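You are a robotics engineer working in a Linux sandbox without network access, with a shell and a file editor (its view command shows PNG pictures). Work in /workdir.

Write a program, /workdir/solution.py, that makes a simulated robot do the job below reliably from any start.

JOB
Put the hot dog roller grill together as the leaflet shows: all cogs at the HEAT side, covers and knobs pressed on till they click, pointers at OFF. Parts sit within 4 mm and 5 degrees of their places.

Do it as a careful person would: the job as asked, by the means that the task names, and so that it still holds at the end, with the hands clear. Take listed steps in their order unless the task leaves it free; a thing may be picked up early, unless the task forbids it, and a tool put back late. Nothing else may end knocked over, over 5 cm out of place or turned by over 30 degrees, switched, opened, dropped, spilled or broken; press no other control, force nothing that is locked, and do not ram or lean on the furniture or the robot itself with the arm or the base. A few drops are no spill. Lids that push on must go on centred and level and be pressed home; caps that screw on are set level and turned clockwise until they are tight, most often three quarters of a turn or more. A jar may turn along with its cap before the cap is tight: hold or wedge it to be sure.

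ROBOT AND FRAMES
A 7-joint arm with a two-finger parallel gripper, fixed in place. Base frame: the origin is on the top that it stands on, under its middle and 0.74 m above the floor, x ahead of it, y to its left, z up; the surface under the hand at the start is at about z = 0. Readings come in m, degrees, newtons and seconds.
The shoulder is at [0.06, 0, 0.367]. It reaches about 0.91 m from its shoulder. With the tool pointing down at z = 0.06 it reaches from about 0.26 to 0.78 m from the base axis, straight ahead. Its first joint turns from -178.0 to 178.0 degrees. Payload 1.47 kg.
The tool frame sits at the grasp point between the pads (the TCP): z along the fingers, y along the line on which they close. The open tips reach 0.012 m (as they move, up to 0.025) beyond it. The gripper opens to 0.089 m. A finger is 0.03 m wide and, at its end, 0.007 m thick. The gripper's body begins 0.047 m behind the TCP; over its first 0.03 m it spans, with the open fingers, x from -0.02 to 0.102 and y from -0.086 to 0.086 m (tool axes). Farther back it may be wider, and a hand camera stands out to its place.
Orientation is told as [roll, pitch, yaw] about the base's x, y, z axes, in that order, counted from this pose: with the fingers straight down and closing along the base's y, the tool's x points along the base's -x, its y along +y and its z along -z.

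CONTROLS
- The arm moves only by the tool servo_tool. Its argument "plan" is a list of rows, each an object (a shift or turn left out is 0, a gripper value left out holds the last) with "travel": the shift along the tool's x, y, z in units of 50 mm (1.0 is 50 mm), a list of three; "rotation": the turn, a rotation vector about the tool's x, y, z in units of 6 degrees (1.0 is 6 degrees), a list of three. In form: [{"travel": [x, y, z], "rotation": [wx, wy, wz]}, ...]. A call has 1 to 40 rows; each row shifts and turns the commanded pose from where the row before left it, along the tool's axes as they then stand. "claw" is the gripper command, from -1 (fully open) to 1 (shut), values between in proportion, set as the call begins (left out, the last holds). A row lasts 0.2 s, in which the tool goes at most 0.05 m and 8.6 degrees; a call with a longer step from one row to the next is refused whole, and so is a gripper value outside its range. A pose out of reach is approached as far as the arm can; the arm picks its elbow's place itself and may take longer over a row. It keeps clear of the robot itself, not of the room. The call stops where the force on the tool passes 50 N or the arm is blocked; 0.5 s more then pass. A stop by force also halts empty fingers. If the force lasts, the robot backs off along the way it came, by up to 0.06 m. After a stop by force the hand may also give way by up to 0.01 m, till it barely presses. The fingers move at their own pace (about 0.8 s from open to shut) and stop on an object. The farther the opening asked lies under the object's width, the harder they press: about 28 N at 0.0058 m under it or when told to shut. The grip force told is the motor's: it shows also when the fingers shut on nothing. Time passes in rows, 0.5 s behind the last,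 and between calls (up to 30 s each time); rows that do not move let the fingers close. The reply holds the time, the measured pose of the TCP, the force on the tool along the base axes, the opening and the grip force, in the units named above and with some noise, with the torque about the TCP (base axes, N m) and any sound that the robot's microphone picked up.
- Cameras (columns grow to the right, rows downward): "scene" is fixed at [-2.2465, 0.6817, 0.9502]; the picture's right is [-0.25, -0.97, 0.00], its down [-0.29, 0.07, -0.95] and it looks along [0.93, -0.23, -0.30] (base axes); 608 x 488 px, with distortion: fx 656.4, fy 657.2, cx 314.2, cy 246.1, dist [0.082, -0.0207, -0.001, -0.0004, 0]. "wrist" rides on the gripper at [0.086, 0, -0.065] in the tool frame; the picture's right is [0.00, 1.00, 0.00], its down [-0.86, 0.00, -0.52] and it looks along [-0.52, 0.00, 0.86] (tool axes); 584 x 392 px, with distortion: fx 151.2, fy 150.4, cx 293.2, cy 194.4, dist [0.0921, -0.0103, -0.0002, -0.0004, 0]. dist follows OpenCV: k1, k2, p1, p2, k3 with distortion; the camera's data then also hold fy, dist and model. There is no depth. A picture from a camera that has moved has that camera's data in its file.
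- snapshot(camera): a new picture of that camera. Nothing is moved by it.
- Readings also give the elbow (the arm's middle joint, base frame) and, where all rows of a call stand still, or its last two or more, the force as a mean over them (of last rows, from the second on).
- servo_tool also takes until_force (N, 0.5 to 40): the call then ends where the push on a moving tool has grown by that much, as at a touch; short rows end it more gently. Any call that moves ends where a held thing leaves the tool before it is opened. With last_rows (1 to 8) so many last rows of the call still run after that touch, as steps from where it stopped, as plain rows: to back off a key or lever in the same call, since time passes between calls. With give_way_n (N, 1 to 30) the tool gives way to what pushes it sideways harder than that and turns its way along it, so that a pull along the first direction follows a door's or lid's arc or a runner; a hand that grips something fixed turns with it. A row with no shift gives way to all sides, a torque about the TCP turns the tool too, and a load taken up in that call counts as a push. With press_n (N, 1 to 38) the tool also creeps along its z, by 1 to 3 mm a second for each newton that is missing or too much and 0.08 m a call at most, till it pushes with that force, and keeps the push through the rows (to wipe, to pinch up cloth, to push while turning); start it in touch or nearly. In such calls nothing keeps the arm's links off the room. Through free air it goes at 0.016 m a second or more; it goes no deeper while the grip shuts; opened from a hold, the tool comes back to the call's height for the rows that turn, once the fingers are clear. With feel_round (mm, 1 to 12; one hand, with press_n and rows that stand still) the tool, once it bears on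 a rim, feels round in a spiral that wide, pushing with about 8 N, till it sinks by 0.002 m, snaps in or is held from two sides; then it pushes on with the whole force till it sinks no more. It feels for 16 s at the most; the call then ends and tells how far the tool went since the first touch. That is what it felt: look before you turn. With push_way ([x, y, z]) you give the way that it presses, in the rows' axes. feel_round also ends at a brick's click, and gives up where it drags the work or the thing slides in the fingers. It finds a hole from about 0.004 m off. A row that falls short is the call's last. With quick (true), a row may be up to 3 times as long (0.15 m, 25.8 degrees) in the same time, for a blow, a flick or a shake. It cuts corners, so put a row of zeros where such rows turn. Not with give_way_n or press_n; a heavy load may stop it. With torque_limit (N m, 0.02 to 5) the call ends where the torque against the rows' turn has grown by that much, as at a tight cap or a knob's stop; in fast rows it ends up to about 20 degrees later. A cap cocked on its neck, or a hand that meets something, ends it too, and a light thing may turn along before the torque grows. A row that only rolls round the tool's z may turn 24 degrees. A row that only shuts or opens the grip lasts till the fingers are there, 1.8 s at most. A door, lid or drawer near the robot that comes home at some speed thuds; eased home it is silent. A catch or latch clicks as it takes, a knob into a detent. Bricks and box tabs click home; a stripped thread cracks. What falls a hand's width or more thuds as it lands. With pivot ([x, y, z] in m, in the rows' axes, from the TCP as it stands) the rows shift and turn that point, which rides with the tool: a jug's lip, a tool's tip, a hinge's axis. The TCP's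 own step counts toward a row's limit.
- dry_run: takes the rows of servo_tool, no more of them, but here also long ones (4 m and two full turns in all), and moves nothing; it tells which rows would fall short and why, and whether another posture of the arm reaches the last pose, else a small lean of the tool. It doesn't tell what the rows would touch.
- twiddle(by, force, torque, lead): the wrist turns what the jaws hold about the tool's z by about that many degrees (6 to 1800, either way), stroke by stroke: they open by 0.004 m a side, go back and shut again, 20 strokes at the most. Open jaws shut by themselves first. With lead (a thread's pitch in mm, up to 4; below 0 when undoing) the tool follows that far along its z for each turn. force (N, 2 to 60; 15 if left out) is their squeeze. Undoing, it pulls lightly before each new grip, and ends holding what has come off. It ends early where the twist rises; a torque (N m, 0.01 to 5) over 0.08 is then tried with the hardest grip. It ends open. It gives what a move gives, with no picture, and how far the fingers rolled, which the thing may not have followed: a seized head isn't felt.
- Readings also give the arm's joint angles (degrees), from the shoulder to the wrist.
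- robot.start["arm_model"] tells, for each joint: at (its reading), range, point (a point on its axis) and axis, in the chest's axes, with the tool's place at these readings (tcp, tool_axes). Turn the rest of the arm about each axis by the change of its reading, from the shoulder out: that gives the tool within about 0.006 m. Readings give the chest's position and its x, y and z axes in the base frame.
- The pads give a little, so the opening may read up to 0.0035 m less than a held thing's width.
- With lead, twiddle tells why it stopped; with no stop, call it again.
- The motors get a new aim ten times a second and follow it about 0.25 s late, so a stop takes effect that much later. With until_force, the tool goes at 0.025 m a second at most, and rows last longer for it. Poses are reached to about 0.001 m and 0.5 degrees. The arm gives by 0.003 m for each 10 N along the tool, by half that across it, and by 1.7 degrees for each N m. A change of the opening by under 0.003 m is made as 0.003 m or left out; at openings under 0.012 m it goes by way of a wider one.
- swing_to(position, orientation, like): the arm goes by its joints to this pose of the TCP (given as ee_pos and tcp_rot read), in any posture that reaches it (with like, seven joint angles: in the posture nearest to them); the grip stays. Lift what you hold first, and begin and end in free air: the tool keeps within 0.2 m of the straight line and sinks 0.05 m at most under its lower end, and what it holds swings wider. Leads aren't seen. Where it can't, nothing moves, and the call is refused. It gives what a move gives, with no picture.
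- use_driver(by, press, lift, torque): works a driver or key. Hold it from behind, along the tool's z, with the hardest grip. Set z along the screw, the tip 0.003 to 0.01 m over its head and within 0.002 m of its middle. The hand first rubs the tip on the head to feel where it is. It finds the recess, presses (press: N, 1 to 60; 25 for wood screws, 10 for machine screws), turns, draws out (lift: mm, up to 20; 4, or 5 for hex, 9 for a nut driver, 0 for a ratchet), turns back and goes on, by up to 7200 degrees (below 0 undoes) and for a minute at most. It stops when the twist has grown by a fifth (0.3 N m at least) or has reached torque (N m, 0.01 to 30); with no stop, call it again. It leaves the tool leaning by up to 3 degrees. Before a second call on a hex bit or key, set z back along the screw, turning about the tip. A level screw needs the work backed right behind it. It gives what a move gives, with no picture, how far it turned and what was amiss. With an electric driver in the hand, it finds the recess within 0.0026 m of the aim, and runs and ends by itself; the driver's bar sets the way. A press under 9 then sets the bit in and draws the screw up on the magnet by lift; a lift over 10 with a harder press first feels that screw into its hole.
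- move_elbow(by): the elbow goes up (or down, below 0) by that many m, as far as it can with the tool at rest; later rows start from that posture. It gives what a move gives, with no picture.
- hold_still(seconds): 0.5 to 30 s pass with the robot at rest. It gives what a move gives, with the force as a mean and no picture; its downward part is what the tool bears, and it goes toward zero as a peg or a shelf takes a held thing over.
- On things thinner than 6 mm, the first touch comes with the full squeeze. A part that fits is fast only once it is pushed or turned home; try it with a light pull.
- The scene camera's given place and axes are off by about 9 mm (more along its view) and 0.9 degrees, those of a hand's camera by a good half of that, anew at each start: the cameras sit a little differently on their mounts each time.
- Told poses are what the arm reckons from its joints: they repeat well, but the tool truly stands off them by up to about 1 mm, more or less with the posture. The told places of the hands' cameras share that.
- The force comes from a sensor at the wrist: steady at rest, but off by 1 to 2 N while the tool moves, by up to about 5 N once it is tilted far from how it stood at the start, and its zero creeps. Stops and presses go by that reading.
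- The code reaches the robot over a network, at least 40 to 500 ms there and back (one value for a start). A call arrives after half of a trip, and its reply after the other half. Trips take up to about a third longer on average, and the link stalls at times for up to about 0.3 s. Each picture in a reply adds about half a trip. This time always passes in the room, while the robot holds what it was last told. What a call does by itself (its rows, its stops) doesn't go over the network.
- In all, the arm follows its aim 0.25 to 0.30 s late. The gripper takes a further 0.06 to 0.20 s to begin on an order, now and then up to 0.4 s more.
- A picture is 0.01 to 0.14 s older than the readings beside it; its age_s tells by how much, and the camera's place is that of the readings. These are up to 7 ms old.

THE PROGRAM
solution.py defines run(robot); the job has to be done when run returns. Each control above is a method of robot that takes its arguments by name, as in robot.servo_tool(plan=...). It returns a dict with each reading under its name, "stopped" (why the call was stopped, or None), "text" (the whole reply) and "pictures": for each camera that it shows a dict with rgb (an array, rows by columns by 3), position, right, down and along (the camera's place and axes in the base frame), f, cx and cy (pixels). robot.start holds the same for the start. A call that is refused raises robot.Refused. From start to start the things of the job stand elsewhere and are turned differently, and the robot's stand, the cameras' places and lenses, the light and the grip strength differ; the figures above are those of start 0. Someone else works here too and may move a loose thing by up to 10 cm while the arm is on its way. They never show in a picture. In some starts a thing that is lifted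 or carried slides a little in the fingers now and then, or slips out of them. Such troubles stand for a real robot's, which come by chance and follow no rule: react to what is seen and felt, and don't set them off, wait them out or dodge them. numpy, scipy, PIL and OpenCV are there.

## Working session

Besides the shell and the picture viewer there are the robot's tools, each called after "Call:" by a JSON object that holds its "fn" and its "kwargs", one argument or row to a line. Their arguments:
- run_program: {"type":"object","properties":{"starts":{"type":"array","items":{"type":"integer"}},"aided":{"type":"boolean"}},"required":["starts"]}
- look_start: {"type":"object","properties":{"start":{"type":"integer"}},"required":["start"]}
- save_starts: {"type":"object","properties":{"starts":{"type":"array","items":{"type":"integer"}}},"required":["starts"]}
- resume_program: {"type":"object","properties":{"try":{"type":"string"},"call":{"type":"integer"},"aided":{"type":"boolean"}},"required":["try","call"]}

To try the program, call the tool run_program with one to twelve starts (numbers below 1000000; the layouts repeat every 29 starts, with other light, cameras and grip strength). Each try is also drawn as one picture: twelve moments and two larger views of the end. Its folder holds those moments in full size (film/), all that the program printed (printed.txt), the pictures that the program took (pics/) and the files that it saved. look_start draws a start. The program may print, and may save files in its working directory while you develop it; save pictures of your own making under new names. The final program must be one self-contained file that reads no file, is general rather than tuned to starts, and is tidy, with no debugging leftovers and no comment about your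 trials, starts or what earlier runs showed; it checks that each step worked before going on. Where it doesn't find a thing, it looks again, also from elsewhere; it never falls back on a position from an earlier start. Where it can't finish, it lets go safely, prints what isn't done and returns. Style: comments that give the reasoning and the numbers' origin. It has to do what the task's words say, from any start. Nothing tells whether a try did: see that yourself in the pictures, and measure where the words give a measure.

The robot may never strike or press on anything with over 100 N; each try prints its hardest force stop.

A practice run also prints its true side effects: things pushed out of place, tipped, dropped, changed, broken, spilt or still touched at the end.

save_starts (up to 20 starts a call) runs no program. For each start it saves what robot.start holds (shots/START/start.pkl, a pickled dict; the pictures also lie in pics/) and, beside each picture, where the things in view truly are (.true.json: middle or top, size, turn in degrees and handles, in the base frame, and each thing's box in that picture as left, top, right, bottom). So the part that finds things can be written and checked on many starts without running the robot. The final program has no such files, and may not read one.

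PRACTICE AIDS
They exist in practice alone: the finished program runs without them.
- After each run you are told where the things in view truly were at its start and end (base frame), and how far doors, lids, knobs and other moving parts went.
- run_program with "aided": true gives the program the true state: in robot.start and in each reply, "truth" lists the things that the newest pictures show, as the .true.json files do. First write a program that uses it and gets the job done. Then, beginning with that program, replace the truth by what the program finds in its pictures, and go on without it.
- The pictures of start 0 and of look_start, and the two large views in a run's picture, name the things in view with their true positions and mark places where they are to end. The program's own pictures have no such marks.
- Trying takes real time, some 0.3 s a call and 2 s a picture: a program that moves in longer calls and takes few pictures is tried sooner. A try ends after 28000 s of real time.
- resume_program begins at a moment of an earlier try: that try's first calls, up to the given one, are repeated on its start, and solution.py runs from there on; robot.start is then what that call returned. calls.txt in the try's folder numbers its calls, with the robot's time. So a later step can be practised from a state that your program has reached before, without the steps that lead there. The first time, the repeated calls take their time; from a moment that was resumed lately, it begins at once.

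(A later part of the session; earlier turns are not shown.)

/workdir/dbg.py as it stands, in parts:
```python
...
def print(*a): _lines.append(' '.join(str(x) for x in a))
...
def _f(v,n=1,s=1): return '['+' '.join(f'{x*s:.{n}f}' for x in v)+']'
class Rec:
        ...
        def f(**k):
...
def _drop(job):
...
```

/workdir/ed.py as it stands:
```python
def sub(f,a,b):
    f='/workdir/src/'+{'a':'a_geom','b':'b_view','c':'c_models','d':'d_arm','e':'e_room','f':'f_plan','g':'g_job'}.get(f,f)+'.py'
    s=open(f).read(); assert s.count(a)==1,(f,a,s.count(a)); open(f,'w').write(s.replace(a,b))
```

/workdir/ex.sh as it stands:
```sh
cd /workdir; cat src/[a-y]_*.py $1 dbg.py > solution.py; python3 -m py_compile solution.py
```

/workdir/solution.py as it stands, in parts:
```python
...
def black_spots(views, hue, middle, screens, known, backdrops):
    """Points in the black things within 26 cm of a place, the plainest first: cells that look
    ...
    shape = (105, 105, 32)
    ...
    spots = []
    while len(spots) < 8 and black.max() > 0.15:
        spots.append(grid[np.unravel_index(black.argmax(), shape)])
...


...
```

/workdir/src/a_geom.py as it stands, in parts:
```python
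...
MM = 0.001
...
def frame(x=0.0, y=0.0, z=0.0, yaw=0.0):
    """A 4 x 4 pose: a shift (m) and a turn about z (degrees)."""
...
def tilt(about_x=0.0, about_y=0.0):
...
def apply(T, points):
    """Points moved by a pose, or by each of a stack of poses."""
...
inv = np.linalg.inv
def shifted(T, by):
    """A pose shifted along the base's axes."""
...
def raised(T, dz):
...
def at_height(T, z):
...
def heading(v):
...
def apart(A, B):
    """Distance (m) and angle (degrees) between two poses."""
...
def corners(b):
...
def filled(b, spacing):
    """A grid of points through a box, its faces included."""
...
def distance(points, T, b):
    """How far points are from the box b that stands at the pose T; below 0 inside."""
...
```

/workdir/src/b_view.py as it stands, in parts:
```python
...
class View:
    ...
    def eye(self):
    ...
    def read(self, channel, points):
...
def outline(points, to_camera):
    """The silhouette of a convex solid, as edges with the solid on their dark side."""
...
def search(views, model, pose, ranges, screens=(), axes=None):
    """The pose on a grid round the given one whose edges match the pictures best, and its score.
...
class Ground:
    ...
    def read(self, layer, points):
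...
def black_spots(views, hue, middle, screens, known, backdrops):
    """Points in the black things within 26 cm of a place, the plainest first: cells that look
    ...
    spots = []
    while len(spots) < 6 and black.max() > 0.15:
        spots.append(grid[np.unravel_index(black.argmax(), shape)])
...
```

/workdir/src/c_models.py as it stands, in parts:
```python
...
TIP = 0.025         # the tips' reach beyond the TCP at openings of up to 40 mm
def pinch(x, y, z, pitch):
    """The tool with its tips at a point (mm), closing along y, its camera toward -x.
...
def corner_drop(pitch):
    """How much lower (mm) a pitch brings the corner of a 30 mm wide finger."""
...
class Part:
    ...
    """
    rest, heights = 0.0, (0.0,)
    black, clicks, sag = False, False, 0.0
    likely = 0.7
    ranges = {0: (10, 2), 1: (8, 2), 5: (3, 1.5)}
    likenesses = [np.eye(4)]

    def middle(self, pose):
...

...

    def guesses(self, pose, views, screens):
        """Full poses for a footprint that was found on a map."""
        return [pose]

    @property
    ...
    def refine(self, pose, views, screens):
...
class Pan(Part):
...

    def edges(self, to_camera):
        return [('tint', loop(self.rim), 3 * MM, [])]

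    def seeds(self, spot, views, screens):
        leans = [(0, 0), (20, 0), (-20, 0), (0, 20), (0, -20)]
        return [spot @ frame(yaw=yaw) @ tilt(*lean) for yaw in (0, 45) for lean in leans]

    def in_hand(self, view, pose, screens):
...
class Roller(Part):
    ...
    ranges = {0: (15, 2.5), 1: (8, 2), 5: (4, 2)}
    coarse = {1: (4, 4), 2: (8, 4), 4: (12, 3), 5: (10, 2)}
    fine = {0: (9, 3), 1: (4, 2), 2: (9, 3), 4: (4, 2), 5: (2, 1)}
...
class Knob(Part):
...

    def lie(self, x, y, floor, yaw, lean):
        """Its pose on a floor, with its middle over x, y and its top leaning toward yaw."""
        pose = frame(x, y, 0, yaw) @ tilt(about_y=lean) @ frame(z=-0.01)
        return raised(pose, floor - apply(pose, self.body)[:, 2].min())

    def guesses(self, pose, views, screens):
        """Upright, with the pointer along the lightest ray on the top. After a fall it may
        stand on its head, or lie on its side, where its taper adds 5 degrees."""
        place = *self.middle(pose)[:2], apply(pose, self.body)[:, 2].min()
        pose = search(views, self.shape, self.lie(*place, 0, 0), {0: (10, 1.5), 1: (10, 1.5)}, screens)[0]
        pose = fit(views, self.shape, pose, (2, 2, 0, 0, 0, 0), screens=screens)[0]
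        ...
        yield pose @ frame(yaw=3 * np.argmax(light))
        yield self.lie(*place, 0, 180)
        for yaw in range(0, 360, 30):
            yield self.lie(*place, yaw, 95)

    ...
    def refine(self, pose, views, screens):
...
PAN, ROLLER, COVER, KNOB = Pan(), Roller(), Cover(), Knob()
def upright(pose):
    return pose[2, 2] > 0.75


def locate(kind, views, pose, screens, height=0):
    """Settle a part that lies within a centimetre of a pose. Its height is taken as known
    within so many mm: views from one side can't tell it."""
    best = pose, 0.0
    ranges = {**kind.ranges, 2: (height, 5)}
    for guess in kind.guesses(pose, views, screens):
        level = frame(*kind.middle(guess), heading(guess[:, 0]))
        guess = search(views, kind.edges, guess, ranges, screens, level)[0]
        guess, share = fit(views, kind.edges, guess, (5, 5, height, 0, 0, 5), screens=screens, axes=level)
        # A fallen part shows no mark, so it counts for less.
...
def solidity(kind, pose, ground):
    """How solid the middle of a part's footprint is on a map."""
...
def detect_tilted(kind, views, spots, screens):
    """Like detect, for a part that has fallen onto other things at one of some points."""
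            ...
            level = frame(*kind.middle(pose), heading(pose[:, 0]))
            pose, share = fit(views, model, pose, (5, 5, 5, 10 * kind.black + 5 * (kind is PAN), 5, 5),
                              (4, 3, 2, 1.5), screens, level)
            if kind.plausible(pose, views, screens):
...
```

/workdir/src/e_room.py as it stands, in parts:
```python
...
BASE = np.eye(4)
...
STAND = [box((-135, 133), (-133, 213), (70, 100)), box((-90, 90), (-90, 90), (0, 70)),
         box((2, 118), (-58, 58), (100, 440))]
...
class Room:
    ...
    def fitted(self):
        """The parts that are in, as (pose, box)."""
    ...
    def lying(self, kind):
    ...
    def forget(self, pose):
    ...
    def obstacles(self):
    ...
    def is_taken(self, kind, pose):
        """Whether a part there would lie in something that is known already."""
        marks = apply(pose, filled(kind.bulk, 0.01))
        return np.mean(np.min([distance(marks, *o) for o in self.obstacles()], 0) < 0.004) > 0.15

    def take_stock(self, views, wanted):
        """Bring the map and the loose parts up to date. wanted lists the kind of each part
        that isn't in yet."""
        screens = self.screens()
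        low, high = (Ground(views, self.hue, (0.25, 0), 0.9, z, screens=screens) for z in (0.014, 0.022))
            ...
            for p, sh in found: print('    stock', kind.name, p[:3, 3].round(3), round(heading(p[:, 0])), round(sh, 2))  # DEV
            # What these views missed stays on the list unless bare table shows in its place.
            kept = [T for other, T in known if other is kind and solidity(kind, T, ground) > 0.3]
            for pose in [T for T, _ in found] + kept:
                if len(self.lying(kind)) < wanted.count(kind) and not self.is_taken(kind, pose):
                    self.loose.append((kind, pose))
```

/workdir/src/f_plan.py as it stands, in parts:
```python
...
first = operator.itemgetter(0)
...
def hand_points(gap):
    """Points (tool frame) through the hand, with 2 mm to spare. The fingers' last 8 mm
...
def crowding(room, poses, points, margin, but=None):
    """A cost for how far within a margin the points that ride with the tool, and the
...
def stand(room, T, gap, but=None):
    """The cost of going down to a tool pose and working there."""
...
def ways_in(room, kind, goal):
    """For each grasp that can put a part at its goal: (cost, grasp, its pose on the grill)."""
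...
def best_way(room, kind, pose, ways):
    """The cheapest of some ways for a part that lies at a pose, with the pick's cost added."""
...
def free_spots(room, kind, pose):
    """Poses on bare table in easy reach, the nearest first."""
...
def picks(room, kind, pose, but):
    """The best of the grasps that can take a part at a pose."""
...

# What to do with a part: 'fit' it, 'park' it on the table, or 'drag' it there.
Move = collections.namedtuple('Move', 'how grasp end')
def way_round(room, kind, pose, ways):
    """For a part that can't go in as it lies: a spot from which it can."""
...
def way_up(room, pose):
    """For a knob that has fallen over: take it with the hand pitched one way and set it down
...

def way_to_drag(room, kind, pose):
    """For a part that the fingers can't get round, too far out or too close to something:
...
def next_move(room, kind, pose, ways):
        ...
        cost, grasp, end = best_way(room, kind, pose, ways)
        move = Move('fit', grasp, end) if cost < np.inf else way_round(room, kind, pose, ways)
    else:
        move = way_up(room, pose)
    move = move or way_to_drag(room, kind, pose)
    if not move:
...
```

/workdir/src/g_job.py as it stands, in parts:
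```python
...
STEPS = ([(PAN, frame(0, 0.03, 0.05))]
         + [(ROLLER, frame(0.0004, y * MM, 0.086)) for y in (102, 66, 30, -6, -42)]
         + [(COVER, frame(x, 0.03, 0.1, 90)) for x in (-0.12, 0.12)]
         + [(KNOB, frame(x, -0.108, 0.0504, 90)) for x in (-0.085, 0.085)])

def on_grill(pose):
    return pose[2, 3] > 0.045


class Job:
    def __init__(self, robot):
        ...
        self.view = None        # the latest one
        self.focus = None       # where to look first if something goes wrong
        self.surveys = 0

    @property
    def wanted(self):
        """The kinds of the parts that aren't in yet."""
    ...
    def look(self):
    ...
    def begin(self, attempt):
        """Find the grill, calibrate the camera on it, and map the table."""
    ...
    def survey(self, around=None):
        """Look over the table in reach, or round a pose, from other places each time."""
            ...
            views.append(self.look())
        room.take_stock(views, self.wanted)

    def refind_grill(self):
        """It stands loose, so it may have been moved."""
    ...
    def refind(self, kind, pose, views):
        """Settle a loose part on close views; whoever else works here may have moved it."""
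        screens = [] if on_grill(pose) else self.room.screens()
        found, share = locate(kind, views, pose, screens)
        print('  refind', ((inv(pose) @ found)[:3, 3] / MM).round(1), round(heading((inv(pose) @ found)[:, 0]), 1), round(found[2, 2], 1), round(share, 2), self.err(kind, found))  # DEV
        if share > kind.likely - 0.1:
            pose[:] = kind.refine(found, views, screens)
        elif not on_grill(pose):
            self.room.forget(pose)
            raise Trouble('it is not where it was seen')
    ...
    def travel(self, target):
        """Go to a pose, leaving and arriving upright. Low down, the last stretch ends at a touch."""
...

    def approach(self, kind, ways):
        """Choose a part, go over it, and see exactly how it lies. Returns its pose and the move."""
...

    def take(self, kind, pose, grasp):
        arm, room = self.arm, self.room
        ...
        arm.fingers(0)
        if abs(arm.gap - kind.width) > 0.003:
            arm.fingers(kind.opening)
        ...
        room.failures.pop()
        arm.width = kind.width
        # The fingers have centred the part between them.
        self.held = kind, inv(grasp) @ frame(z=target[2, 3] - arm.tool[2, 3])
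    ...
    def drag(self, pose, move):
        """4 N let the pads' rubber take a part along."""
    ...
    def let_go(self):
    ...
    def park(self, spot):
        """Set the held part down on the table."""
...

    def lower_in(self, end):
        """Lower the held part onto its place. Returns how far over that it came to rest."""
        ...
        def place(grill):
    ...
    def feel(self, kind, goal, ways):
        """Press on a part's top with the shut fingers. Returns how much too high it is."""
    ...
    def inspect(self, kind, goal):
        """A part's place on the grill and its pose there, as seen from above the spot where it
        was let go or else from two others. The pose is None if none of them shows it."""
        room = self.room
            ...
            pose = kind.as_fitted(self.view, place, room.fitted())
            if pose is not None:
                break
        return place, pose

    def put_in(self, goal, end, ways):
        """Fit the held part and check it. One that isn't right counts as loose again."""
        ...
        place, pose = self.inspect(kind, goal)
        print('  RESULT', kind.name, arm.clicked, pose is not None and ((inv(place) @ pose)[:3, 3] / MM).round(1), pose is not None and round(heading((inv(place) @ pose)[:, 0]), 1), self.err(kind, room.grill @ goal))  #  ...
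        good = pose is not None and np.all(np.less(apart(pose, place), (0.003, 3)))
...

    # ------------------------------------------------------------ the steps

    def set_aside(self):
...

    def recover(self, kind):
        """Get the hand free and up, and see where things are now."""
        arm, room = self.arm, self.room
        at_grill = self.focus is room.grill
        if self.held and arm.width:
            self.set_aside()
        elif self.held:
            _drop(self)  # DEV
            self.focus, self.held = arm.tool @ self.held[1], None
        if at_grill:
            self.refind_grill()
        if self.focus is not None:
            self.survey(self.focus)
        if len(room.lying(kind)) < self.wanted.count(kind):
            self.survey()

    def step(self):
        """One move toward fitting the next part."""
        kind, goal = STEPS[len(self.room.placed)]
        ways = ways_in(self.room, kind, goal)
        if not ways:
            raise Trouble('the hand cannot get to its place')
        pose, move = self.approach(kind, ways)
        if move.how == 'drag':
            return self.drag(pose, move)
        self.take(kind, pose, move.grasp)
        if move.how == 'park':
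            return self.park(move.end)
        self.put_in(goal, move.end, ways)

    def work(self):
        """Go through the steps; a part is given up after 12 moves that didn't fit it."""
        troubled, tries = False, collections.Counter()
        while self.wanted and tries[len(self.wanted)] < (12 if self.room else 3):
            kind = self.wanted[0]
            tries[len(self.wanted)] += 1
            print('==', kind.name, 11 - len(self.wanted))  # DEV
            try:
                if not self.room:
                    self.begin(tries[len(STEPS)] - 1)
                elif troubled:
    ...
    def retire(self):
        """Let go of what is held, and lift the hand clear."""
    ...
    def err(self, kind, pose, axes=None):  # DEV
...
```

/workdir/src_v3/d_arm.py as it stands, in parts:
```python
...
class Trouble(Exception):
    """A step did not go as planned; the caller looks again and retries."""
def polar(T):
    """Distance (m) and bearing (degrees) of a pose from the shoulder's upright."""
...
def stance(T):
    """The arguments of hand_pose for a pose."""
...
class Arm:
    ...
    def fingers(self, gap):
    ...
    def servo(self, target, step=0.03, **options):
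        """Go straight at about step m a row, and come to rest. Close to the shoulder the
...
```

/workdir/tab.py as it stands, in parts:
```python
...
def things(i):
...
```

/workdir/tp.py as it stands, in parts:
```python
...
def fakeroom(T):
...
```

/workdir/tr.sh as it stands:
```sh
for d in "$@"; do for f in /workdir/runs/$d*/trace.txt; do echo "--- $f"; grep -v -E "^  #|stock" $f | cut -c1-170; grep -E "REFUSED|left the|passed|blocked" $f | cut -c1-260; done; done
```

```bash
cd /workdir && cp -r src src_v4 && python3 - <<'E'
from ed import sub
sub('b','len(spots) < 6','len(spots) < 8')
# ---- parts
sub('c','''    rest, heights = 0.0, (0.0,)
    black, clicks, sag = False, False, 0.0
''','''    rest, heights = 0.0, (0.0,)
    black, clicks, sag = False, False, 0.0
    anchor, freedom = (0, 0, 0.009), (5, 5, 5, 10, 5, 5)
''')
sub('c','''    def guesses(self, pose, views, screens):
        """Full poses for a footprint that was found on a map."""
        return [pose]
''','''    def lie(self, x, y, floor, turn):
        """Its pose on a floor, turned so, with its middle over x, y."""
        pose = frame(x, y) @ turn @ frame(*-self.bulk.mean(0))
        return raised(pose, floor - apply(pose, self.body)[:, 2].min())

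    def foot(self, pose):
        """The point under its middle that is as high as its lowest one."""
        return *self.middle(pose)[:2], apply(pose, self.body)[:, 2].min()

    def span(self, grasp):
        return self.width

    def guesses(self, pose, views, screens):
        """Full poses for a footprint that was found on a map."""
        return [pose]
''')
sub('c','''    def lie(self, x, y, floor, yaw, lean):
        """Its pose on a floor, with its middle over x, y and its top leaning toward yaw."""
        pose = frame(x, y, 0, yaw) @ tilt(about_y=lean) @ frame(z=-0.01)
        return raised(pose, floor - apply(pose, self.body)[:, 2].min())

''','')
sub('c','''        place = *self.middle(pose)[:2], apply(pose, self.body)[:, 2].min()
        pose = search(views, self.shape, self.lie(*place, 0, 0), {0''','''        foot = self.foot(pose)
        pose = search(views, self.shape, self.lie(*foot, np.eye(4)), {0''')
sub('c','''        yield self.lie(*place, 0, 180)
        for yaw in range(0, 360, 30):
            yield self.lie(*place, yaw, 95)''','''        yield self.lie(*foot, tilt(about_y=180))
        for yaw in range(0, 360, 30):
            yield self.lie(*foot, frame(yaw=yaw) @ tilt(about_y=95))''')
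sub('c','''    coarse = {1: (4, 4), 2: (8, 4)''','''    anchor, freedom = (-0.0955, 0, 0), (5, 5, 5, 0, 5, 5)
    coarse = {1: (4, 4), 2: (8, 4)''')
sub('c','''(5, 5, 5, 10 * kind.black + 5 * (kind is PAN), 5, 5),
                              (4, 3, 2, 1.5), screens, level)''','''kind.freedom, (4, 3, 2, 1.5), screens, level)''')
sub('c','''    def edges(self, to_camera):
        return [('red', outline(corners(self.bulk), to_camera), 3 * MM, []),
                ('red', self.holes, 3 * MM, [])]

    def seeds(self, spot, views, screens):
        return [spot @ frame(z=-0.008, yaw=yaw) for yaw in range(0, 180, 20)]
''','''    body = corners(bulk)

    def edges(self, to_camera):
        facing = inv(to_camera)[2, 3] > 0.04
        return ([('red', outline(self.body, to_camera), 3 * MM, [])]
                + [('red', self.holes, 3 * MM, [])] * int(facing))

    def span(self, grasp):
        return self.width if abs(grasp[1, 1]) > 0.7 else self.top

    def guesses(self, pose, views, screens):
        """After a fall it may lie on its edge."""
        along = frame(yaw=heading(pose[:, 0]))
        other = along @ tilt(about_x=90 * upright(pose))
        return [pose, self.lie(*self.foot(pose), other)]

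    def seeds(self, spot, views, screens):
        return [spot @ frame(yaw=yaw) @ tilt(about_x=roll) @ frame(z=-0.008)
                for yaw in range(0, 180, 20) for roll in (0, 90)]
''')
sub('c','''    return pose[2, 2] > 0.75
''','''    return pose[2, 2] > 0.75


def is_level(pose):
    """Within 4 degrees."""
    return pose[2, 2] > 0.9975


def on_table(kind, pose):
    """Whether a part lies on the table or in the cradle in one of the ways that detect knows."""
    return kind.middle(pose)[2] < 0.026 and (kind is KNOB or abs(pose[2, 0]) < 0.02)
''')
# ---- room
sub('e','''        marks = apply(pose, filled(kind.bulk, 0.01))
        return np.mean(np.min([distance(marks, *o) for o in self.obstacles()], 0) < 0.004) > 0.15

    def take_stock(self, views, wanted):
        """Bring the map and the loose parts up to date. wanted lists the kind of each part
        that isn't in yet."""
''','''        marks, margin = apply(pose, filled(kind.bulk, 0.01)), 0.004
        if not on_table(kind, pose):
            # It rests on something, so only its core has to be clear.
            marks, margin = (marks + kind.middle(pose)) / 2, 0
        return np.mean(np.min([distance(marks, *o) for o in self.obstacles()], 0) < margin) > 0.15

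    def stray(self, views, kind, around, goal):
        """The likeliest pose, with its share, of a part that was lost near a point and may
        lie on other things, or have fallen into its place."""
        screens = self.screens()
        if kind is PAN:
            spots = [(*around[:2], z) for z in (0.025, 0.05, 0.075)]
        else:
            spots = black_spots(views, self.hue, around, screens, self.obstacles(), [(BASE, b) for b in STAND])
            spots = [spot for spot in spots if distance(spot, *self.table) < -0.01]
            spots.append(apply(self.grill @ goal, kind.anchor))
        found = detect_tilted(kind, views, spots, screens + self.fitted())
        print('    strays', [(_f(kind.middle(p), 0, 1000), round(float(sh), 2), int(self.is_taken(kind, p))) for p, sh in found[:5]])  # DEV
        return [(pose, share) for pose, share in found
                if share > max(kind.likely, 0.55) and not self.is_taken(kind, pose)][:1]

    def take_stock(self, views, wanted, strays=()):
        """Bring the map and the loose parts up to date. wanted lists the kind of each part
        that isn't in yet; strays are of the first of these kinds."""
''')
sub('e','''            # What these views missed stays on the list unless bare table shows in its place.
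            kept = [T for other, T in known if other is kind and solidity(kind, T, ground) > 0.3]
            for pose in [T for T, _ in found] + kept:
''','''            # A freer fit flatters a stray. What these views missed stays on the list unless bare
            # table shows in its place.
            found += [(T, share - 0.1) for T, share in strays if kind is wanted[0]]
            found += [(T, 0.48) for other, T in known if other is kind and solidity(kind, T, ground) > 0.3]
            for pose, _ in sorted(found, key=lambda f: -f[1]):
''')
# ---- plan
sub('f','''# What to do with a part: 'fit' it, 'park' it on the table, or 'drag' it there.''',
 '''# What to do with a part: 'fit' it, 'park' it on the table, 'drag' it there, or 'flip' it.''')
sub('f','''def way_to_drag(''','''def way_flat(room, pose):
    """For a cover on its edge: set it down leaning 36 degrees; from 28 on it tips over."""
    upper = frame(z=0.008) @ tilt(about_x=-90 * np.sign(pose[2, 1]))
    grasp = min((upper @ like @ pinch(-14, 0, 3, pitch) for like in COVER.likenesses for pitch in (0, 15)),
                key=lambda g: stand(room, pose @ g, COVER.opening, pose))
    for spot in free_spots(room, COVER, pose) if stand(room, pose @ grasp, COVER.opening, pose) < np.inf else ():
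        end = COVER.lie(*spot[:3, 3], frame(yaw=heading(spot[:, 0])) @ tilt(about_x=36) @ inv(upper) @ frame(z=0.008))
        if stand(room, raised(end, 0.01) @ grasp, COVER.span(grasp), pose) < 12:
            return Move('park', grasp, end)


# A cover is turned over end for end. It is taken by its end with the camera as low as it can be.
END_GRASP = pinch(-88, 0, 2.5 + corner_drop(-30), -30)


def somersault(pose):
    """Tool poses that turn over a cover held by END_GRASP, in the place where it lies. The hand
    pitches until the cover leans 12 degrees past upright, with its free end on the table. Then it
    goes down in an arc round that end, and the cover swivels between the pads."""
    hinge = pose @ frame(-0.104)

    def tool(slope, pitch):
        held = apply(hinge @ tilt(about_y=-slope), [0.192, 0, 0.008])
        T = pose @ pinch(0, 0, 0, pitch)
        return shifted(T, held - apply(T, [0, 0, TIP - 0.005]))

    return ([raised(tool(slope, slope - 6), 0.025) for slope in (36, 78)],
            [tool(*step) for step in ((78, 72), (67, 72), (56, 65), (43, 50), (25, 25), (4, 0))])


def way_over(room, pose):
    """For a cover on its back: turn it over, if need be after moving it to where that can be done."""
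    def cost(spot):
        up, down = somersault(spot)
        return (stand(room, spot @ END_GRASP, COVER.opening, pose)
                + max(map(strain, up + down)) + crowding(room, up + down, hand_points(COVER.width), 0.03, pose))

    spot = min((pose @ like for like in COVER.likenesses), key=cost)
    if on_table(COVER, pose) and cost(spot) < 30:
        return Move('flip', inv(pose) @ spot @ END_GRASP, spot)
    grasps = picks(room, COVER, pose, pose)
    for bound in (14, 25):
        for spot in free_spots(room, COVER, pose):
            if min(cost(spot @ like) for like in COVER.likenesses) < bound:
                for grasp in grasps:
                    if stand(room, spot @ grasp, COVER.opening, pose) < bound:
                        return Move('park', grasp, spot)
    raise Trouble('there is no room to turn it over')


def way_to_drag(''')
sub('f','''        move = Move('fit', grasp, end) if cost < np.inf else way_round(room, kind, pose, ways)
    else:
        move = way_up(room, pose)
''','''        # One that leans is laid flat first, where it can be seen exactly.
        move = Move('fit', grasp, end) if cost < np.inf and is_level(pose) else way_round(room, kind, pose, ways)
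    else:
        move = {KNOB: way_up, COVER: way_flat}.get(kind, functools.partial(way_round, kind=kind, ways=ways))(room, pose=pose)
''')
E
grep -n "def next_move" -A16 src/f_plan.py
```

```text
234:def next_move(room, kind, pose, ways):
235-    if upright(pose):
236-        cost, grasp, end = best_way(room, kind, pose, ways)
237-        # One that leans is laid flat first, where it can be seen exactly.
238-        move = Move('fit', grasp, end) if cost < np.inf and is_level(pose) else way_round(room, kind, pose, ways)
239-    else:
240-        move = {KNOB: way_up, COVER: way_flat}.get(kind, functools.partial(way_round, kind=kind, ways=ways))(room, pose=pose)
241-    move = move or way_to_drag(room, kind, pose)
242-    if not move:
243-        raise Trouble('the fingers cannot get at it')
244-    return move
245-
246-
247-def vantages(room, view, points, height, count, variant):
248-    """Hand poses that between them show the most of some points, from near by and more than
249-    once. Each variant has other poses to choose from."""
250-    poses = [hand_pose(r + 0.033 * (variant % 3), bearing + 5 * variant % 12, height, roll + 20 * (variant % 4))
```

```bash
cd /workdir && python3 - <<'E'
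from ed import sub
sub('f','''    if upright(pose):
        cost, grasp, end = best_way(room, kind, pose, ways)
''','''    if kind in (KNOB, COVER) and not upright(pose):
        move = (way_up if kind is KNOB else way_flat)(room, pose)
    else:
        cost, grasp, end = best_way(room, kind, pose, ways)
''')
sub('f','''    else:
        move = {KNOB: way_up, COVER: way_flat}.get(kind, functools.partial(way_round, kind=kind, ways=ways))(room, pose=pose)
''','')
sub('f','END_GRASP = pinch(-88,','END_GRASP = pinch(-82,')
sub('f','''        held = apply(hinge @ tilt(about_y=-slope), [0.192, 0, 0.008])
        T = pose @ pinch(0, 0, 0, pitch)
        return shifted(T, held - apply(T, [0, 0, TIP - 0.005]))

    return ([raised(tool(slope, slope - 6), 0.025) for slope in (36, 78)],
            [tool(*step) for step in ((78, 72), (67, 72), (56, 65), (43, 50), (25, 25), (4, 0))])
''','''        # The middle of the patch that the pads touch, on the cover and on the fingers.
        held = apply(hinge @ tilt(about_y=-slope), [0.194, 0, 0.005])
        T = pose @ pinch(0, 0, 0, pitch)
        return shifted(T, held - apply(T, [0.006, 0, TIP - 0.005]))

    down = [tool(*step) for step in ((78, 72), (67, 72), (56, 65), (43, 50), (25, 25), (4, 0))]
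    return [raised(pose @ END_GRASP, 0.21), raised(down[0], 0.025)], down
''')
# ---- job
sub('g','''def on_grill(pose):
    return pose[2, 3] > 0.045


''','')
sub('g','''        self.focus = None       # where to look first if something goes wrong
''','''        self.focus = None       # where to look first if something goes wrong
        self.lost = None        # where a part was lost last
''')
sub('g','''        room.take_stock(views, self.wanted)

    def refind_grill''','''        near = room.grill if around is None else around
        room.take_stock(views, self.wanted, room.stray(views, *STEPS[len(room.placed)], near[:3, 3]))

    def refind_grill''')
sub('e','def stray(self, views, kind, around, goal):','def stray(self, views, kind, goal, around):')
sub('g','''        screens = [] if on_grill(pose) else self.room.screens()
        found, share = locate(kind, views, pose, screens)
''','''        plain = on_table(kind, pose)
        screens = self.room.screens() if plain else []
        guesses = [at_height(pose, z) for z in kind.heights] if plain and kind.rest else [pose]
        found, share = max((locate(kind, views, T, screens) for T in guesses), key=lambda f: f[1])
''')
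sub('g','''        if share > kind.likely - 0.1:
            pose[:] = kind.refine(found, views, screens)
        elif not on_grill(pose):
''','''        if share > (kind.likely - 0.1 if plain else 0.7):
            pose[:] = kind.refine(found, views, screens)
        elif plain:
''')
s=open('src/g_job.py').read()
i=s.index('    def approach('); j=s.index('    def take(')
s=s[:i]+'''    def approach(self, kind, pose, plan):
        """Go over a part and see exactly how it lies. Returns the move that plan makes of that."""
        arm = self.arm
        self.focus = pose
        self.travel(raised(pose @ plan(pose).grasp, 0.1))
        views = [self.look()]
        self.refind(kind, pose, views)
        move = plan(pose)
        print('  plan', move.how, _f(stance(pose @ move.grasp), 2), _f(stance((self.room.grill if move.how == 'fit' else BASE) @ move.end @ move.grasp), 2))  # DEV
        arm.fingers(0 if move.how == 'drag' else kind.opening)
        if np.any(np.greater(apart(arm.aim, raised(pose @ move.grasp, 0.1)), (0.03, 20))):
            self.travel(raised(pose @ move.grasp, 0.1))
        arm.servo(raised(pose @ move.grasp, 0.035))
        before = pose.copy()
        self.refind(kind, pose, [self.look()] + views)
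        if apart(before, pose)[1] > 25:
            raise Trouble('it does not lie as it seemed to')
        arm.servo(raised(pose @ move.grasp, 0.03))
        return move

'''+s[j:]
i=s.index('    def recover('); j=s.index('    def work(')
s=s[:i]+'''    def recover(self, kind):
        """Get the hand free and up, and look until all parts of a kind are accounted for."""
        arm, room = self.arm, self.room
        at_grill = self.focus is room.grill
        if self.held and arm.width:
            self.set_aside()
        elif self.held:
            _drop(self)  # DEV
            self.focus = self.lost = frame(*kind.middle(arm.tool @ self.held[1]))
            self.held = None
        if at_grill:
            self.refind_grill()
        for around in (self.focus, None, room.grill if self.lost is None else self.lost):
            self.survey(around)
            if len(room.lying(kind)) == self.wanted.count(kind):
                break

    def handle(self, kind, pose, plan):
        """Make the move that plan has for a part; for 'fit', as far as taking it."""
        move = self.approach(kind, pose, plan)
        if move.how == 'drag':
            self.drag(pose, move)
        else:
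            self.take(kind, pose, move.grasp)
        if move.how == 'park':
            self.park(move.end)
        elif move.how == 'flip':
            self.flip(move.end)
        return move

    def turn_over(self, pose):
        for _ in range(3):
            move = self.handle(COVER, pose, functools.partial(way_over, self.room))
            pose = move.end
            if move.how == 'flip':
                break

    def step(self):
        """One move toward fitting the next part."""
        room, self.focus = self.room, None
        kind, goal = STEPS[len(room.placed)]
        ways = ways_in(room, kind, goal)
        if not ways:
            raise Trouble('the hand cannot get to its place')
        if not room.lying(kind):
            raise Trouble('it is not to be seen')
        # One that lies on the grill or on top of others is in the way, so it goes first.
        pose = min(room.lying(kind), key=lambda T: (-max(kind.middle(T)[2], 0.026),
                                                    best_way(room, kind, T, ways)[0]))
        move = self.handle(kind, pose, functools.partial(next_move, room, kind, ways=ways))
        if move.how == 'fit':
            self.put_in(goal, move.end, ways)

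'''+s[j:]
open('src/g_job.py','w').write(s)
sub('g','''        if abs(arm.gap - kind.width) > 0.003:''','''        if abs(arm.gap - kind.span(grasp)) > 0.003:''')
sub('g','''        arm.width = kind.width
''','''        arm.width = kind.span(grasp)
''')
sub('g','''    def lower_in(self, end):''','''    def flip(self, spot):
        """Turn the held cover over."""
        up, down = somersault(spot)
        for pose in up:
            self.arm.servo(pose, 0.02)
        for pose in down:
            self.arm.servo(pose, 0.006)
        self.let_go()
        self.room.loose.append((COVER, spot))

    def lower_in(self, end):''')
sub('g','''            if pose is not None:
                break
        return place, pose
''','''            if pose is not None:
                return place, pose
        raise Trouble('it is not in its place')
''')
sub('g','''        was let go or else from two others. The pose is None if none of them shows it."""''','''        was let go or else from two others."""''')
s=open('src/g_job.py').read()
i=s.index("        print('  RESULT'"); j=s.index('    # ------------------------------------------------------------ the steps')
s=s[:i]+'''        print('  RESULT', kind.name, arm.clicked, ((inv(place) @ pose)[:3, 3] / MM).round(1), round(heading((inv(place) @ pose)[:, 0]), 1), self.err(kind, room.grill @ goal))  # DEV
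        good = down = np.all(np.less(apart(pose, place), (0.003, 3)))
        if good and kind.clicks and not arm.clicked:
            down = abs(self.feel(kind, goal, ways)) < 0.003
            good = arm.clicked
        elif good and kind is ROLLER and abs(high) > 0.0025:
            # It has slid in the fingers, or an axle hangs on a block, 14 mm up.
            good = abs(self.feel(kind, goal, ways)) < 0.003
        if good:
            room.placed.append((kind, goal))
            return
        room.loose.append((kind, pose))
        if kind is COVER and down:
            # A cover that has fallen onto its back looks the same, but does not click.
            self.turn_over(pose)

'''+s[j:]
open('src/g_job.py','w').write(s)
E
cat > e9.py <<'E'

def run(robot):
    job=Job(robot); arm=job.arm
    job.begin(0); room=job.room
    target=apply(room.grill,[0.239,0.007,0])
    keep=min(room.lying(COVER),key=lambda P:np.linalg.norm(P[:3,3]-target))
    STEPS[:]=[STEPS[7]]
    room.loose=[(k,P) for k,P in room.loose if k is not COVER or P is keep]
    job.work()
    print(len(room.placed), arm.clicked)
    job.retire(); arm.look()
    print([t for t in robot.truth if t['name']==COVER.name])
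E
sh ex.sh e9.py; cat tp.py
```

```text
from lib import *
from tab import things
import time
STEPS=[(PAN,frame(0,.03,.05))]+[(ROLLER,frame(0,y*MM,.086)) for y in (102,66,30,-6,-42)]+[(COVER,frame(x,.03,.1,90)) for x in (-.12,.12)]+[(KNOB,frame(x,-.108,.0504,90)) for x in (-.085,.085)]
class FakeGround(Ground):
    def __init__(s,T):
        s.cell=0.004; s.origin=np.array([0.25,0])-0.9; a=np.arange(-0.9,0.9,0.004); x,y=np.meshgrid(0.25+a,a,indexing='ij'); s.points=np.dstack([x,y,0*x+0.01])
        s.bare=np.ones(x.shape,bool)
        for t in T:
            h=np.array(t['size'])/2; s.bare&=distance(s.points,frame(*t['centre'][:2],0.01,t['yaw']),np.array([-h,h]))>0
        s.bare&=distance(s.points,frame(z=-0.07),STAND[0])>0
def fakeroom(T):
    room=Room.__new__(Room); room.ground=FakeGround(T); room.table=(frame(),np.array([[-1.,-1,-1],[1,1,1]]))
    g=[t for t in T if t['name']=='roller grill'][0]; room.grill=frame(*g['centre'][:2],0,g['yaw'])
    l=[t for t in T if t['name']=='grill leaflet']
    room.leaflet=(frame(*l[0]['centre'][:2],0,l[0]['yaw']) if l else room.grill@(frame(0,0.28) if g['yaw']>-130 else frame(yaw=90)@frame(0,0.28)))@LEAFLET_FACE
    room.loose=[tpose(t) for t in T if tpose(t)[0]]; room.placed=[]; room.failures=[]
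    return room
if __name__=='__main__':
  for i in map(int,sys.argv[1:]):
    T=things(i)
    if not any(t['name']=='roller grill' for t in T): print(i,'no grill'); continue
    room=fakeroom(T); s=f'{i}:'; t0=time.time()
    for kind,goal in STEPS:
        ways=ways_in(room,kind,goal)
        c=[(best_way(room,kind,p,ways),p) for k,p in room.loose if k is kind]
        if not c: s+=f' [{kind.name[-4:]} none {len(ways)}]'; room.placed.append((kind,goal)); continue
        (cost,g,end),p=min(c,key=lambda w:w[0][0])
        if cost==np.inf:
            try: m=next_move(room,kind,p,ways); g,spot=m.grasp,m.end; room.forget(p); s+=f' [{kind.name[-4:]} {m.how} {stance(p@g)[[0,4,5]].round(2)} {polar(spot)[0]:.2f} then {best_way(room,kind,spot,ways)[0]:.1f}]'; B=spot@g; end=goal
            except Trouble as e: s+=f' [{kind.name[-4:]} FAIL {len(ways)}]'; room.loose=[l for l in room.loose if l[1] is not p]; continue
        else: s+=f' {cost:.1f}'+(f'<{stance(p@g)[4]:.0f},{stance(p@g)[5]:.0f};{stance(room.grill@end@g)[4]:.0f},{stance(room.grill@end@g)[5]:.0f},z{g[2,3]*1000:.0f}>' if cost>9 else ''); B=room.grill@end@g
        room.loose=[l for l in room.loose if l[1] is not p]
        A=p@g; pts=np.vstack([hand_points(kind.width),apply(inv(g),filled(kind.bulk,0.02))])
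        load=apply(inv(g),filled(kind.bulk-np.outer([1,0],[0,0,kind.sag]),0.02)); pts=np.vstack([pts,load]); A=raised(A,0.02); B=raised(B,kind.hover)
        w=best_route(room,low_routes(room,A,B,pts,load),pts)
        if w: pass
        else: s+='(HIGH)' if best_route(room,high_routes(A,B),pts) else '(BLOCKED)'
        room.placed.append((kind,end))
    print(s,f'{time.time()-t0:.0f}s',flush=True)
```

```bash
cd /workdir && python3 - <<'E'
from ed import sub
sub('g','''        if apart(before, pose)[1] > 25:
            raise Trouble('it does not lie as it seemed to')
''','''        if apart(before, pose)[1] > 25:
            if not again:
                raise Trouble('it is not clear how it lies')
            return self.approach(kind, pose, plan, again=False)
''')
sub('g','def approach(self, kind, pose, plan):','def approach(self, kind, pose, plan, again=True):')
E
sh ex.sh e9.py; cat > t32.py <<'E'
from tp import *
for i in map(int,sys.argv[1:]):
    T=things(i)
    if not any(t['name']=='roller grill' for t in T): continue
    room=fakeroom(T); room.loose=[l for l in room.loose if l[0] in (KNOB,COVER)]
    room.placed=STEPS[:6]; t0=time.time()
    room.forget(room.lying(COVER)[0]); p=room.grill@STEPS[6][1]; room.loose.append((COVER,p))
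    try:
        m=way_over(room,p); room.forget(p); room.loose.append((COVER,m.end)); m2=way_over(room,m.end)
        print(i,m.how,m2.how,stance(m.end@m2.grasp).round(2),[stance(x)[[0,3,4,5]].round(2).tolist() for x in somersault(m2.end)[1][:1]],round(time.time()-t0))
    except Trouble as e: print(i,e,round(time.time()-t0))
E
python3 t32.py 0 1 2 3 4 5 6 7 8 9
```

```text
0 park flip [ 3.700e-01 -5.532e+01  3.000e-02  3.468e+01 -2.467e+01  1.707e+01] [[0.34, 39.23, 55.77, -45.54]] 1
1 park flip [ 3.800e-01 -9.074e+01  3.000e-02 -3.074e+01 -2.579e+01 -1.533e+01] [[0.34, -34.8, 59.13, 41.09]] 2
2 park flip [ 4.900e-01 -3.405e+01  3.000e-02 -4.050e+00 -2.993e+01 -2.120e+00] [[0.45, -4.47, 71.78, 5.61]] 1
3 park flip [ 4.4000e-01 -1.0024e+02  3.0000e-02  1.9760e+01 -2.8230e+01  1.0140e+01] [[0.39, 22.07, 66.73, -27.05]] 2
4 park flip [ 4.900e-01  8.595e+01  3.000e-02 -4.050e+00 -2.993e+01 -2.120e+00] [[0.45, -4.47, 71.78, 5.61]] 1
5 park flip [ 5.300e-01  3.087e+01  3.000e-02 -2.913e+01 -2.620e+01 -1.460e+01] [[0.49, -31.8, 61.19, 37.94]] 1
6 park flip [ 4.400e-01  7.976e+01  3.000e-02  1.976e+01 -2.823e+01  1.014e+01] [[0.39, 22.07, 66.73, -27.05]] 1
7 park flip [  0.48   5.6    0.03 -24.4  -27.32 -12.39] [[0.44, -26.91, 64.21, 32.58]] 1
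8 park flip [ 5.600e-01  4.295e+01  3.000e-02 -4.705e+01 -2.044e+01 -2.196e+01] [[0.53, -50.76, 45.54, 55.77]] 3
9 park flip [ 5.800e-01  3.464e+01  3.000e-02 -2.536e+01 -2.711e+01 -1.285e+01] [[0.54, -27.48, 63.88, 33.22]] 1
```

```bash
cd /workdir && python3 - <<'E'
from ed import sub
sub('f','''        return (stand(room, spot @ END_GRASP, COVER.opening, pose)
''','''        # The wrist has the most room when the cover points at the robot.
        return (stand(room, spot @ END_GRASP, COVER.opening, pose) + abs(stance(spot @ END_GRASP)[3]) / 3
''')
sub('f','cost(spot) < 30','cost(spot) < 35')
sub('f','for bound in (14, 25):','for bound in (17, 30):')
E
sh ex.sh e9.py; (python3 t32.py 0 1 2 3 4 5 6 7 8 9 10 11 12 13 14 & python3 t32.py 15 16 17 18 19 20 21 22 23 24 25 26 27 28; wait) | cut -c1-20,60- | awk '{print $1,$2,$3,$(NF-3),$NF}' | tr '\n' ';'
```

```text
15 park flip 0.0, 2;16 park flip 0.0, 1;17 park flip 0.0, 6;18 park flip 4.47, 2;19 park flip 4.47, 4;20 park flip -4.47, 2;21 park flip -4.47, 4;22 park flip 8.94, 6;23 park flip 17.9, 6;24 park flip -9.05, 2;25 park flip 17.9, 4;26 park flip 0.0, 4;27 park flip 17.9, 13;28 park flip 4.47, 5;0 park flip 4.47, 6;1 park flip 17.9, 9;2 park flip -4.47, 1;3 park flip -4.47, 4;4 park flip -4.47, 1;5 park flip 8.94, 12;6 park flip -8.94, 1;7 park flip 17.9, 13;8 park flip 4.47, 8;9 park flip 13.42, 7;10 park flip 18.11, 3;11 park flip 9.05, 1;12 park flip 0.0, 1;13 park flip 4.47, 3;14 park flip 0.0, 1;
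```

Call:
{"fn": "resume_program", "kwargs": {
  "try": "028_start65",
  "call": 152,
  "aided": true
}}

```text
start 65: the program ran to its end; ended at 549 s after 126 calls; force stops 0; side effects: none; picture: runs/033_start65/film.png
truly, at the start (base frame, m): roller grill middle [0.295, -0.256, 0.055], turned -90.0 degrees; drip pan middle [0.129, -0.566, 0.009], turned -93.0 degrees; roller middle [0.212, 0.147, 0.024], turned 29.0 degrees; roller middle [0.236, 0.105, 0.024], turned -151.0 degrees; roller middle [0.258, 0.065, 0.024], turned 29.0 degrees; roller middle [0.281, 0.024, 0.024], turned 29.0 degrees; roller middle [0.305, -0.018, 0.024], turned -151.0 degrees; bearing cover middle [0.33, -0.571, 0.008], turned 3.0 degrees; control knob middle [0.27, -0.61, 0.01], turned 3.0 degrees; bearing cover middle [0.554, -0.615, 0.008], turned -40.0 degrees; control knob middle [0.259, -0.677, 0.01], turned 9.0 degrees; grill leaflet middle [0.588, -0.236, 0.133], turned -91.0 degrees
truly, at the end (base frame, m): roller grill middle [0.295, -0.256, 0.055], turned -90.0 degrees; drip pan middle [0.324, -0.256, 0.059], turned -90.0 degrees; roller middle [0.212, 0.148, 0.023], turned 29.0 degrees; roller middle [0.235, 0.107, 0.023], turned -151.0 degrees; roller middle [0.32, -0.056, 0.079], turned -110.0 degrees; roller middle [0.28, 0.025, 0.023], turned 29.0 degrees; roller middle [0.348, -0.214, 0.091], turned -102.0 degrees; bearing cover middle [0.324, -0.376, 0.108], turned 90.0 degrees; control knob middle [0.27, -0.615, 0.01], turned 7.0 degrees; bearing cover middle [0.554, -0.615, 0.008], turned -40.0 degrees; control knob middle [0.259, -0.677, 0.01], turned 9.0 degrees; grill leaflet middle [0.588, -0.236, 0.133], turned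 -91.0 degrees
```

```bash
cd /workdir && sh tr.sh 033_start65 | grep -v -E "route|local"
```

```text
--- /workdir/runs/033_start65/trace.txt
first 0.9518072289156626
grill [ 0.2943 -0.2559] -90.3 0.89 [ 2.5 -1.4 -3.3] [-0.15 -0.59 -0.16]
== bearing cover 10
  refind [-1.2  0.3  0. ] -0.2 1.0 0.94 TRUE[0.9 -0.8 0.0] yaw0.1 tilt180
  plan fit [0.56 -62.88 0.03 -50.81 0.00 0.00] [0.47 -53.55 0.13 -53.28 0.00 0.00]
  refind [ 1. -0.  0.] 0.0 1.0 0.94 TRUE[-0.1 -0.7 0.0] yaw0.0 tilt180
  grip [0.1 0.4 0.6] [-0.   0.5  0.1] 0.92 TRUE[0.5 -0.8 -0.3] yaw0.1 tilt180
  grip [0.  0.3 0.7] [-0.   0.5  0.1] 0.9 TRUE[-0.1 -0.9 -1.5] yaw0.5 tilt180
  touch at [ 0.6 -0.2 -1.4] 0.7
  RESULT bearing cover False [0. 0. 0.] 0.0 TRUE[-0.8 1.0 0.0] yaw0.3 tilt180
  felt -0.9 False
  refind [-0.5  2.9  0. ] 0.2 1.0 0.84 TRUE[-0.4 -0.0 -1.4] yaw0.2 tilt180
  plan park [0.45 -56.37 0.13 123.84 0.00 0.00] [0.41 -85.17 0.03 4.83 0.00 0.00]
  refind [-0.   0.1  0. ] -0.1 1.0 0.86 TRUE[-0.4 -0.1 -1.4] yaw0.3 tilt180
  grip [-0.5  0.5  1.3] [0.  0.3 0.2] 0.82 TRUE[-0.1 -0.1 -0.4] yaw0.3 tilt180
Trouble with the bearing cover: it slipped out of the fingers.
== bearing cover 10
  DROPPED bearing cover from [188 -544 125] grill frame [288 -105 125] [([0.16, -0.574, 0.008], 47.0, 0, [0.0, 0.016]), ([0.554, -0.615, 0.008], -40.0, 0, [0.0, 0.016])]
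  survey False [(0.53, -79.0, -10.0), (0.53, -79.0, -100.0), (0.53, -79.0, 80.0), (0.53, -67.0, -100.0)]
    strays [('[159 -573 8]', 0.99, 0), ('[159 -573 8]', 0.99, 0), ('[159 -573 9]', 0.99, 0), ('[159 -573 8]', 0.99, 0), ('[159 -573 8]', 0.99, 0)]
  refind [-0.4  0.2  0. ] -0.1 1.0 0.93 TRUE[-0.5 -0.5 0.0] yaw0.6 tilt0
  plan fit [0.59 -79.38 0.03 -35.80 0.00 0.00] [0.47 -53.55 0.13 -53.28 0.00 0.00]
  refind [0.4 0.3 0. ] 0.1 1.0 0.94 TRUE[-0.9 -0.7 0.0] yaw0.5 tilt0
  grip [ 0.6  0.6 -0.3] [0.  0.1 0.1] 0.93 TRUE[-0.3 -0.8 0.1] yaw-0.3 tilt0
  grip [-0.1 -0.   1.1] [-0.   0.6  0. ] 0.96 TRUE[0.5 -0.7 -1.0] yaw0.3 tilt0
  touch at [0.4 0.4 0.2] 0.2
  RESULT bearing cover True [-0.  0.  0.] 0.0 TRUE[0.2 0.0 0.0] yaw0.3 tilt0
1 True
[{'name': 'bearing cover', 'centre': [0.324, -0.376, 0.108], 'size': [0.03, 0.208, 0.016], 'yaw': 90.0, 'tilt': 0, 'foot_top_z': [0.1, 0.116]}, {'name': 'bearing cover', 
cpu 63.260894682
  #77 swing  t439 [174.3 -538.5 156.0] [0.0 -0.5 -21.9] F[0.2 -0.3 0.4] M[0.05 0.03 0.01] g0.0 q[-79 28 1 109 -0 42 124] the held thing left the tool 
  #80 servo plan=3 t442 [174.3 -538.6 156.0] [0.0 -0.5 -21.9] F[0.1 -0.2 0.2] M[0.03 0.01 0.01] g0.0 q[-79 28 1 109 -0 42 124] stopped in row 1: the held thing left the tool 
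```

```bash
cd /workdir && cat runs/02[5-9]*/trace.txt runs/03*/trace.txt | grep -E "^  #" | grep -v "snap$" | sed -E 's/^  #[0-9]+ ([a-z_]+) .*q\[[^]]*\] ?/\1 /; s/[0-9]+(\.[0-9]+)?/N/g' | sort | uniq -c | sort -rn | cut -c1-220 | head -30
cat > e10.py <<'E'

def run(robot):
    job=Job(robot); arm=job.arm
    job.begin(0); room=job.room
    STEPS[:]=[STEPS[7],STEPS[6]]
    def show():
        arm.look(); print('NOW',[(t['centre'],t['yaw'],t['tilt']) for t in robot.truth if t['name']==COVER.name])
    for k in range(2):
        try:
            p=min(room.lying(COVER),key=lambda T:polar(T)[0])
            job.turn_over(p); job.travel(raised(arm.aim,0.1)); show()
            job.survey(room.loose[-1][1])
        except Trouble as e:
            print('Trouble',e); job.recover(COVER)
    for lean in (85,100,75,92):
        try:
            p=min(room.lying(COVER),key=lambda T:polar(T)[0])
            if not upright(p): break
            m=job.handle(COVER,p,lambda T:Move('fit',picks(room,COVER,T,T)[0],T))
            spot=next(s for s in free_spots(room,COVER,p) if abs(stance(s@m.grasp)[3])<25 and 0.4<polar(s)[0]<0.56)
            job.travel(raised(spot@m.grasp,0.15)); A=arm.aim
            arm.servo(at_height(A@tilt(about_x=lean),0.15)); arm.servo(at_height(arm.aim,0.085)); arm.fingers(0.05); job.held=None
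            arm.servo(arm.aim@frame(z=-0.05),0.05); arm.servo(at_height(arm.aim,0.18)); arm.servo(A); show()
            job.survey(spot)
        except Trouble as e:
            print('Trouble',e); job.recover(COVER)
    room.loose=[(k,P) for k,P in room.loose if k is not COVER or P is p]; STEPS[:]=STEPS[:1]
    job.work(); job.retire(); show()
E
sh ex.sh e10.py
```

```text
   2740 servo  
   1602 swing  
    138 servo stopped in row N: TOUCH 
     24 servo  {'stops so far': 'N, the hardest at N N'}
     24 servo  {'heard': 'snap'}
     14 swing  {'stops so far': 'N, the hardest at N N'}
      9 hold_  
      8 servo  {'out of reach, approached as far as the arm can': "row N (row N: the arm would meet the robot's body; short by N m and N degrees)"}
      7 servo  {'stops so far': N}
      6 servo stopped in row N: the held thing left the tool 
      6 servo  {'heard': 'thud'}
      6   #N swing_to REFUSED it found no way there; nothing moved
      5 move_  {'out of reach, approached as far as the arm can': 'row N'}
      3 swing the held thing left the tool 
      3 move_  
      2 servo stopped in row N: TOUCH {'heard': 'snap'}
      1 swing the held thing left the tool {'heard': 'thud'}
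      1 swing the force on the tool passed its limit at N N (the readings are from after the stop) {'stops so far': 'N, the hardest at N N'}
      1 servo stopped in row N: the arm was blocked {'the forearm leant on something, up to N N': '', 'stops so far': N}
      1 servo stopped in row N: TOUCH {'stops so far': 'N, the hardest at N N'}
      1 servo  {'the forearm leant on something, up to N N': '', 'stops so far': N}
      1 servo  {'heard': 'snap', 'stops so far': 'N, the hardest at N N'}
      1 servo  {'heard': 'pop'}
```

Call:
{"fn": "run_program", "kwargs": {
  "starts": [2],
  "aided": true
}}

```text
start 2: the program ran to its end; ended at 621 s after 276 calls; force stops 0; side effects: none; picture: runs/034_start2/film.png
truly, at the start (base frame, m): roller grill middle [0.45, -0.018, 0.055], turned -50.0 degrees; drip pan middle [0.644, -0.462, 0.009], turned -163.0 degrees; roller middle [0.171, 0.296, 0.024], turned 43.0 degrees; roller middle [0.203, 0.26, 0.024], turned -137.0 degrees; roller middle [0.234, 0.227, 0.024], turned 43.0 degrees; roller middle [0.266, 0.192, 0.024], turned 43.0 degrees; roller middle [0.298, 0.157, 0.024], turned -137.0 degrees; bearing cover middle [0.709, -0.143, 0.008], turned 47.0 degrees; control knob middle [0.605, -0.302, 0.01], turned -51.0 degrees; bearing cover middle [0.758, -0.109, 0.008], turned 46.0 degrees; control knob middle [0.796, -0.264, 0.01], turned -114.0 degrees; grill leaflet middle [0.65, 0.185, 0.133], turned -45.0 degrees; drying cradle middle [0.235, 0.226, 0.012], turned -47.0 degrees
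truly, at the end (base frame, m): roller grill middle [0.45, -0.018, 0.055], turned -50.0 degrees; drip pan middle [0.644, -0.462, 0.009], turned -163.0 degrees; roller middle [0.171, 0.296, 0.024], turned 43.0 degrees; roller middle [0.203, 0.26, 0.024], turned -137.0 degrees; roller middle [0.234, 0.227, 0.024], turned 43.0 degrees; roller middle [0.266, 0.192, 0.024], turned 43.0 degrees; roller middle [0.298, 0.157, 0.024], turned -137.0 degrees; bearing cover middle [0.551, -0.09, 0.108], turned 130.0 degrees; control knob middle [0.605, -0.302, 0.01], turned -51.0 degrees; bearing cover middle [0.758, -0.109, 0.008], turned 46.0 degrees; control knob middle [0.796, -0.264, 0.01], turned -114.0 degrees; grill leaflet middle [0.65, 0.185, 0.133], turned -45.0 degrees
```

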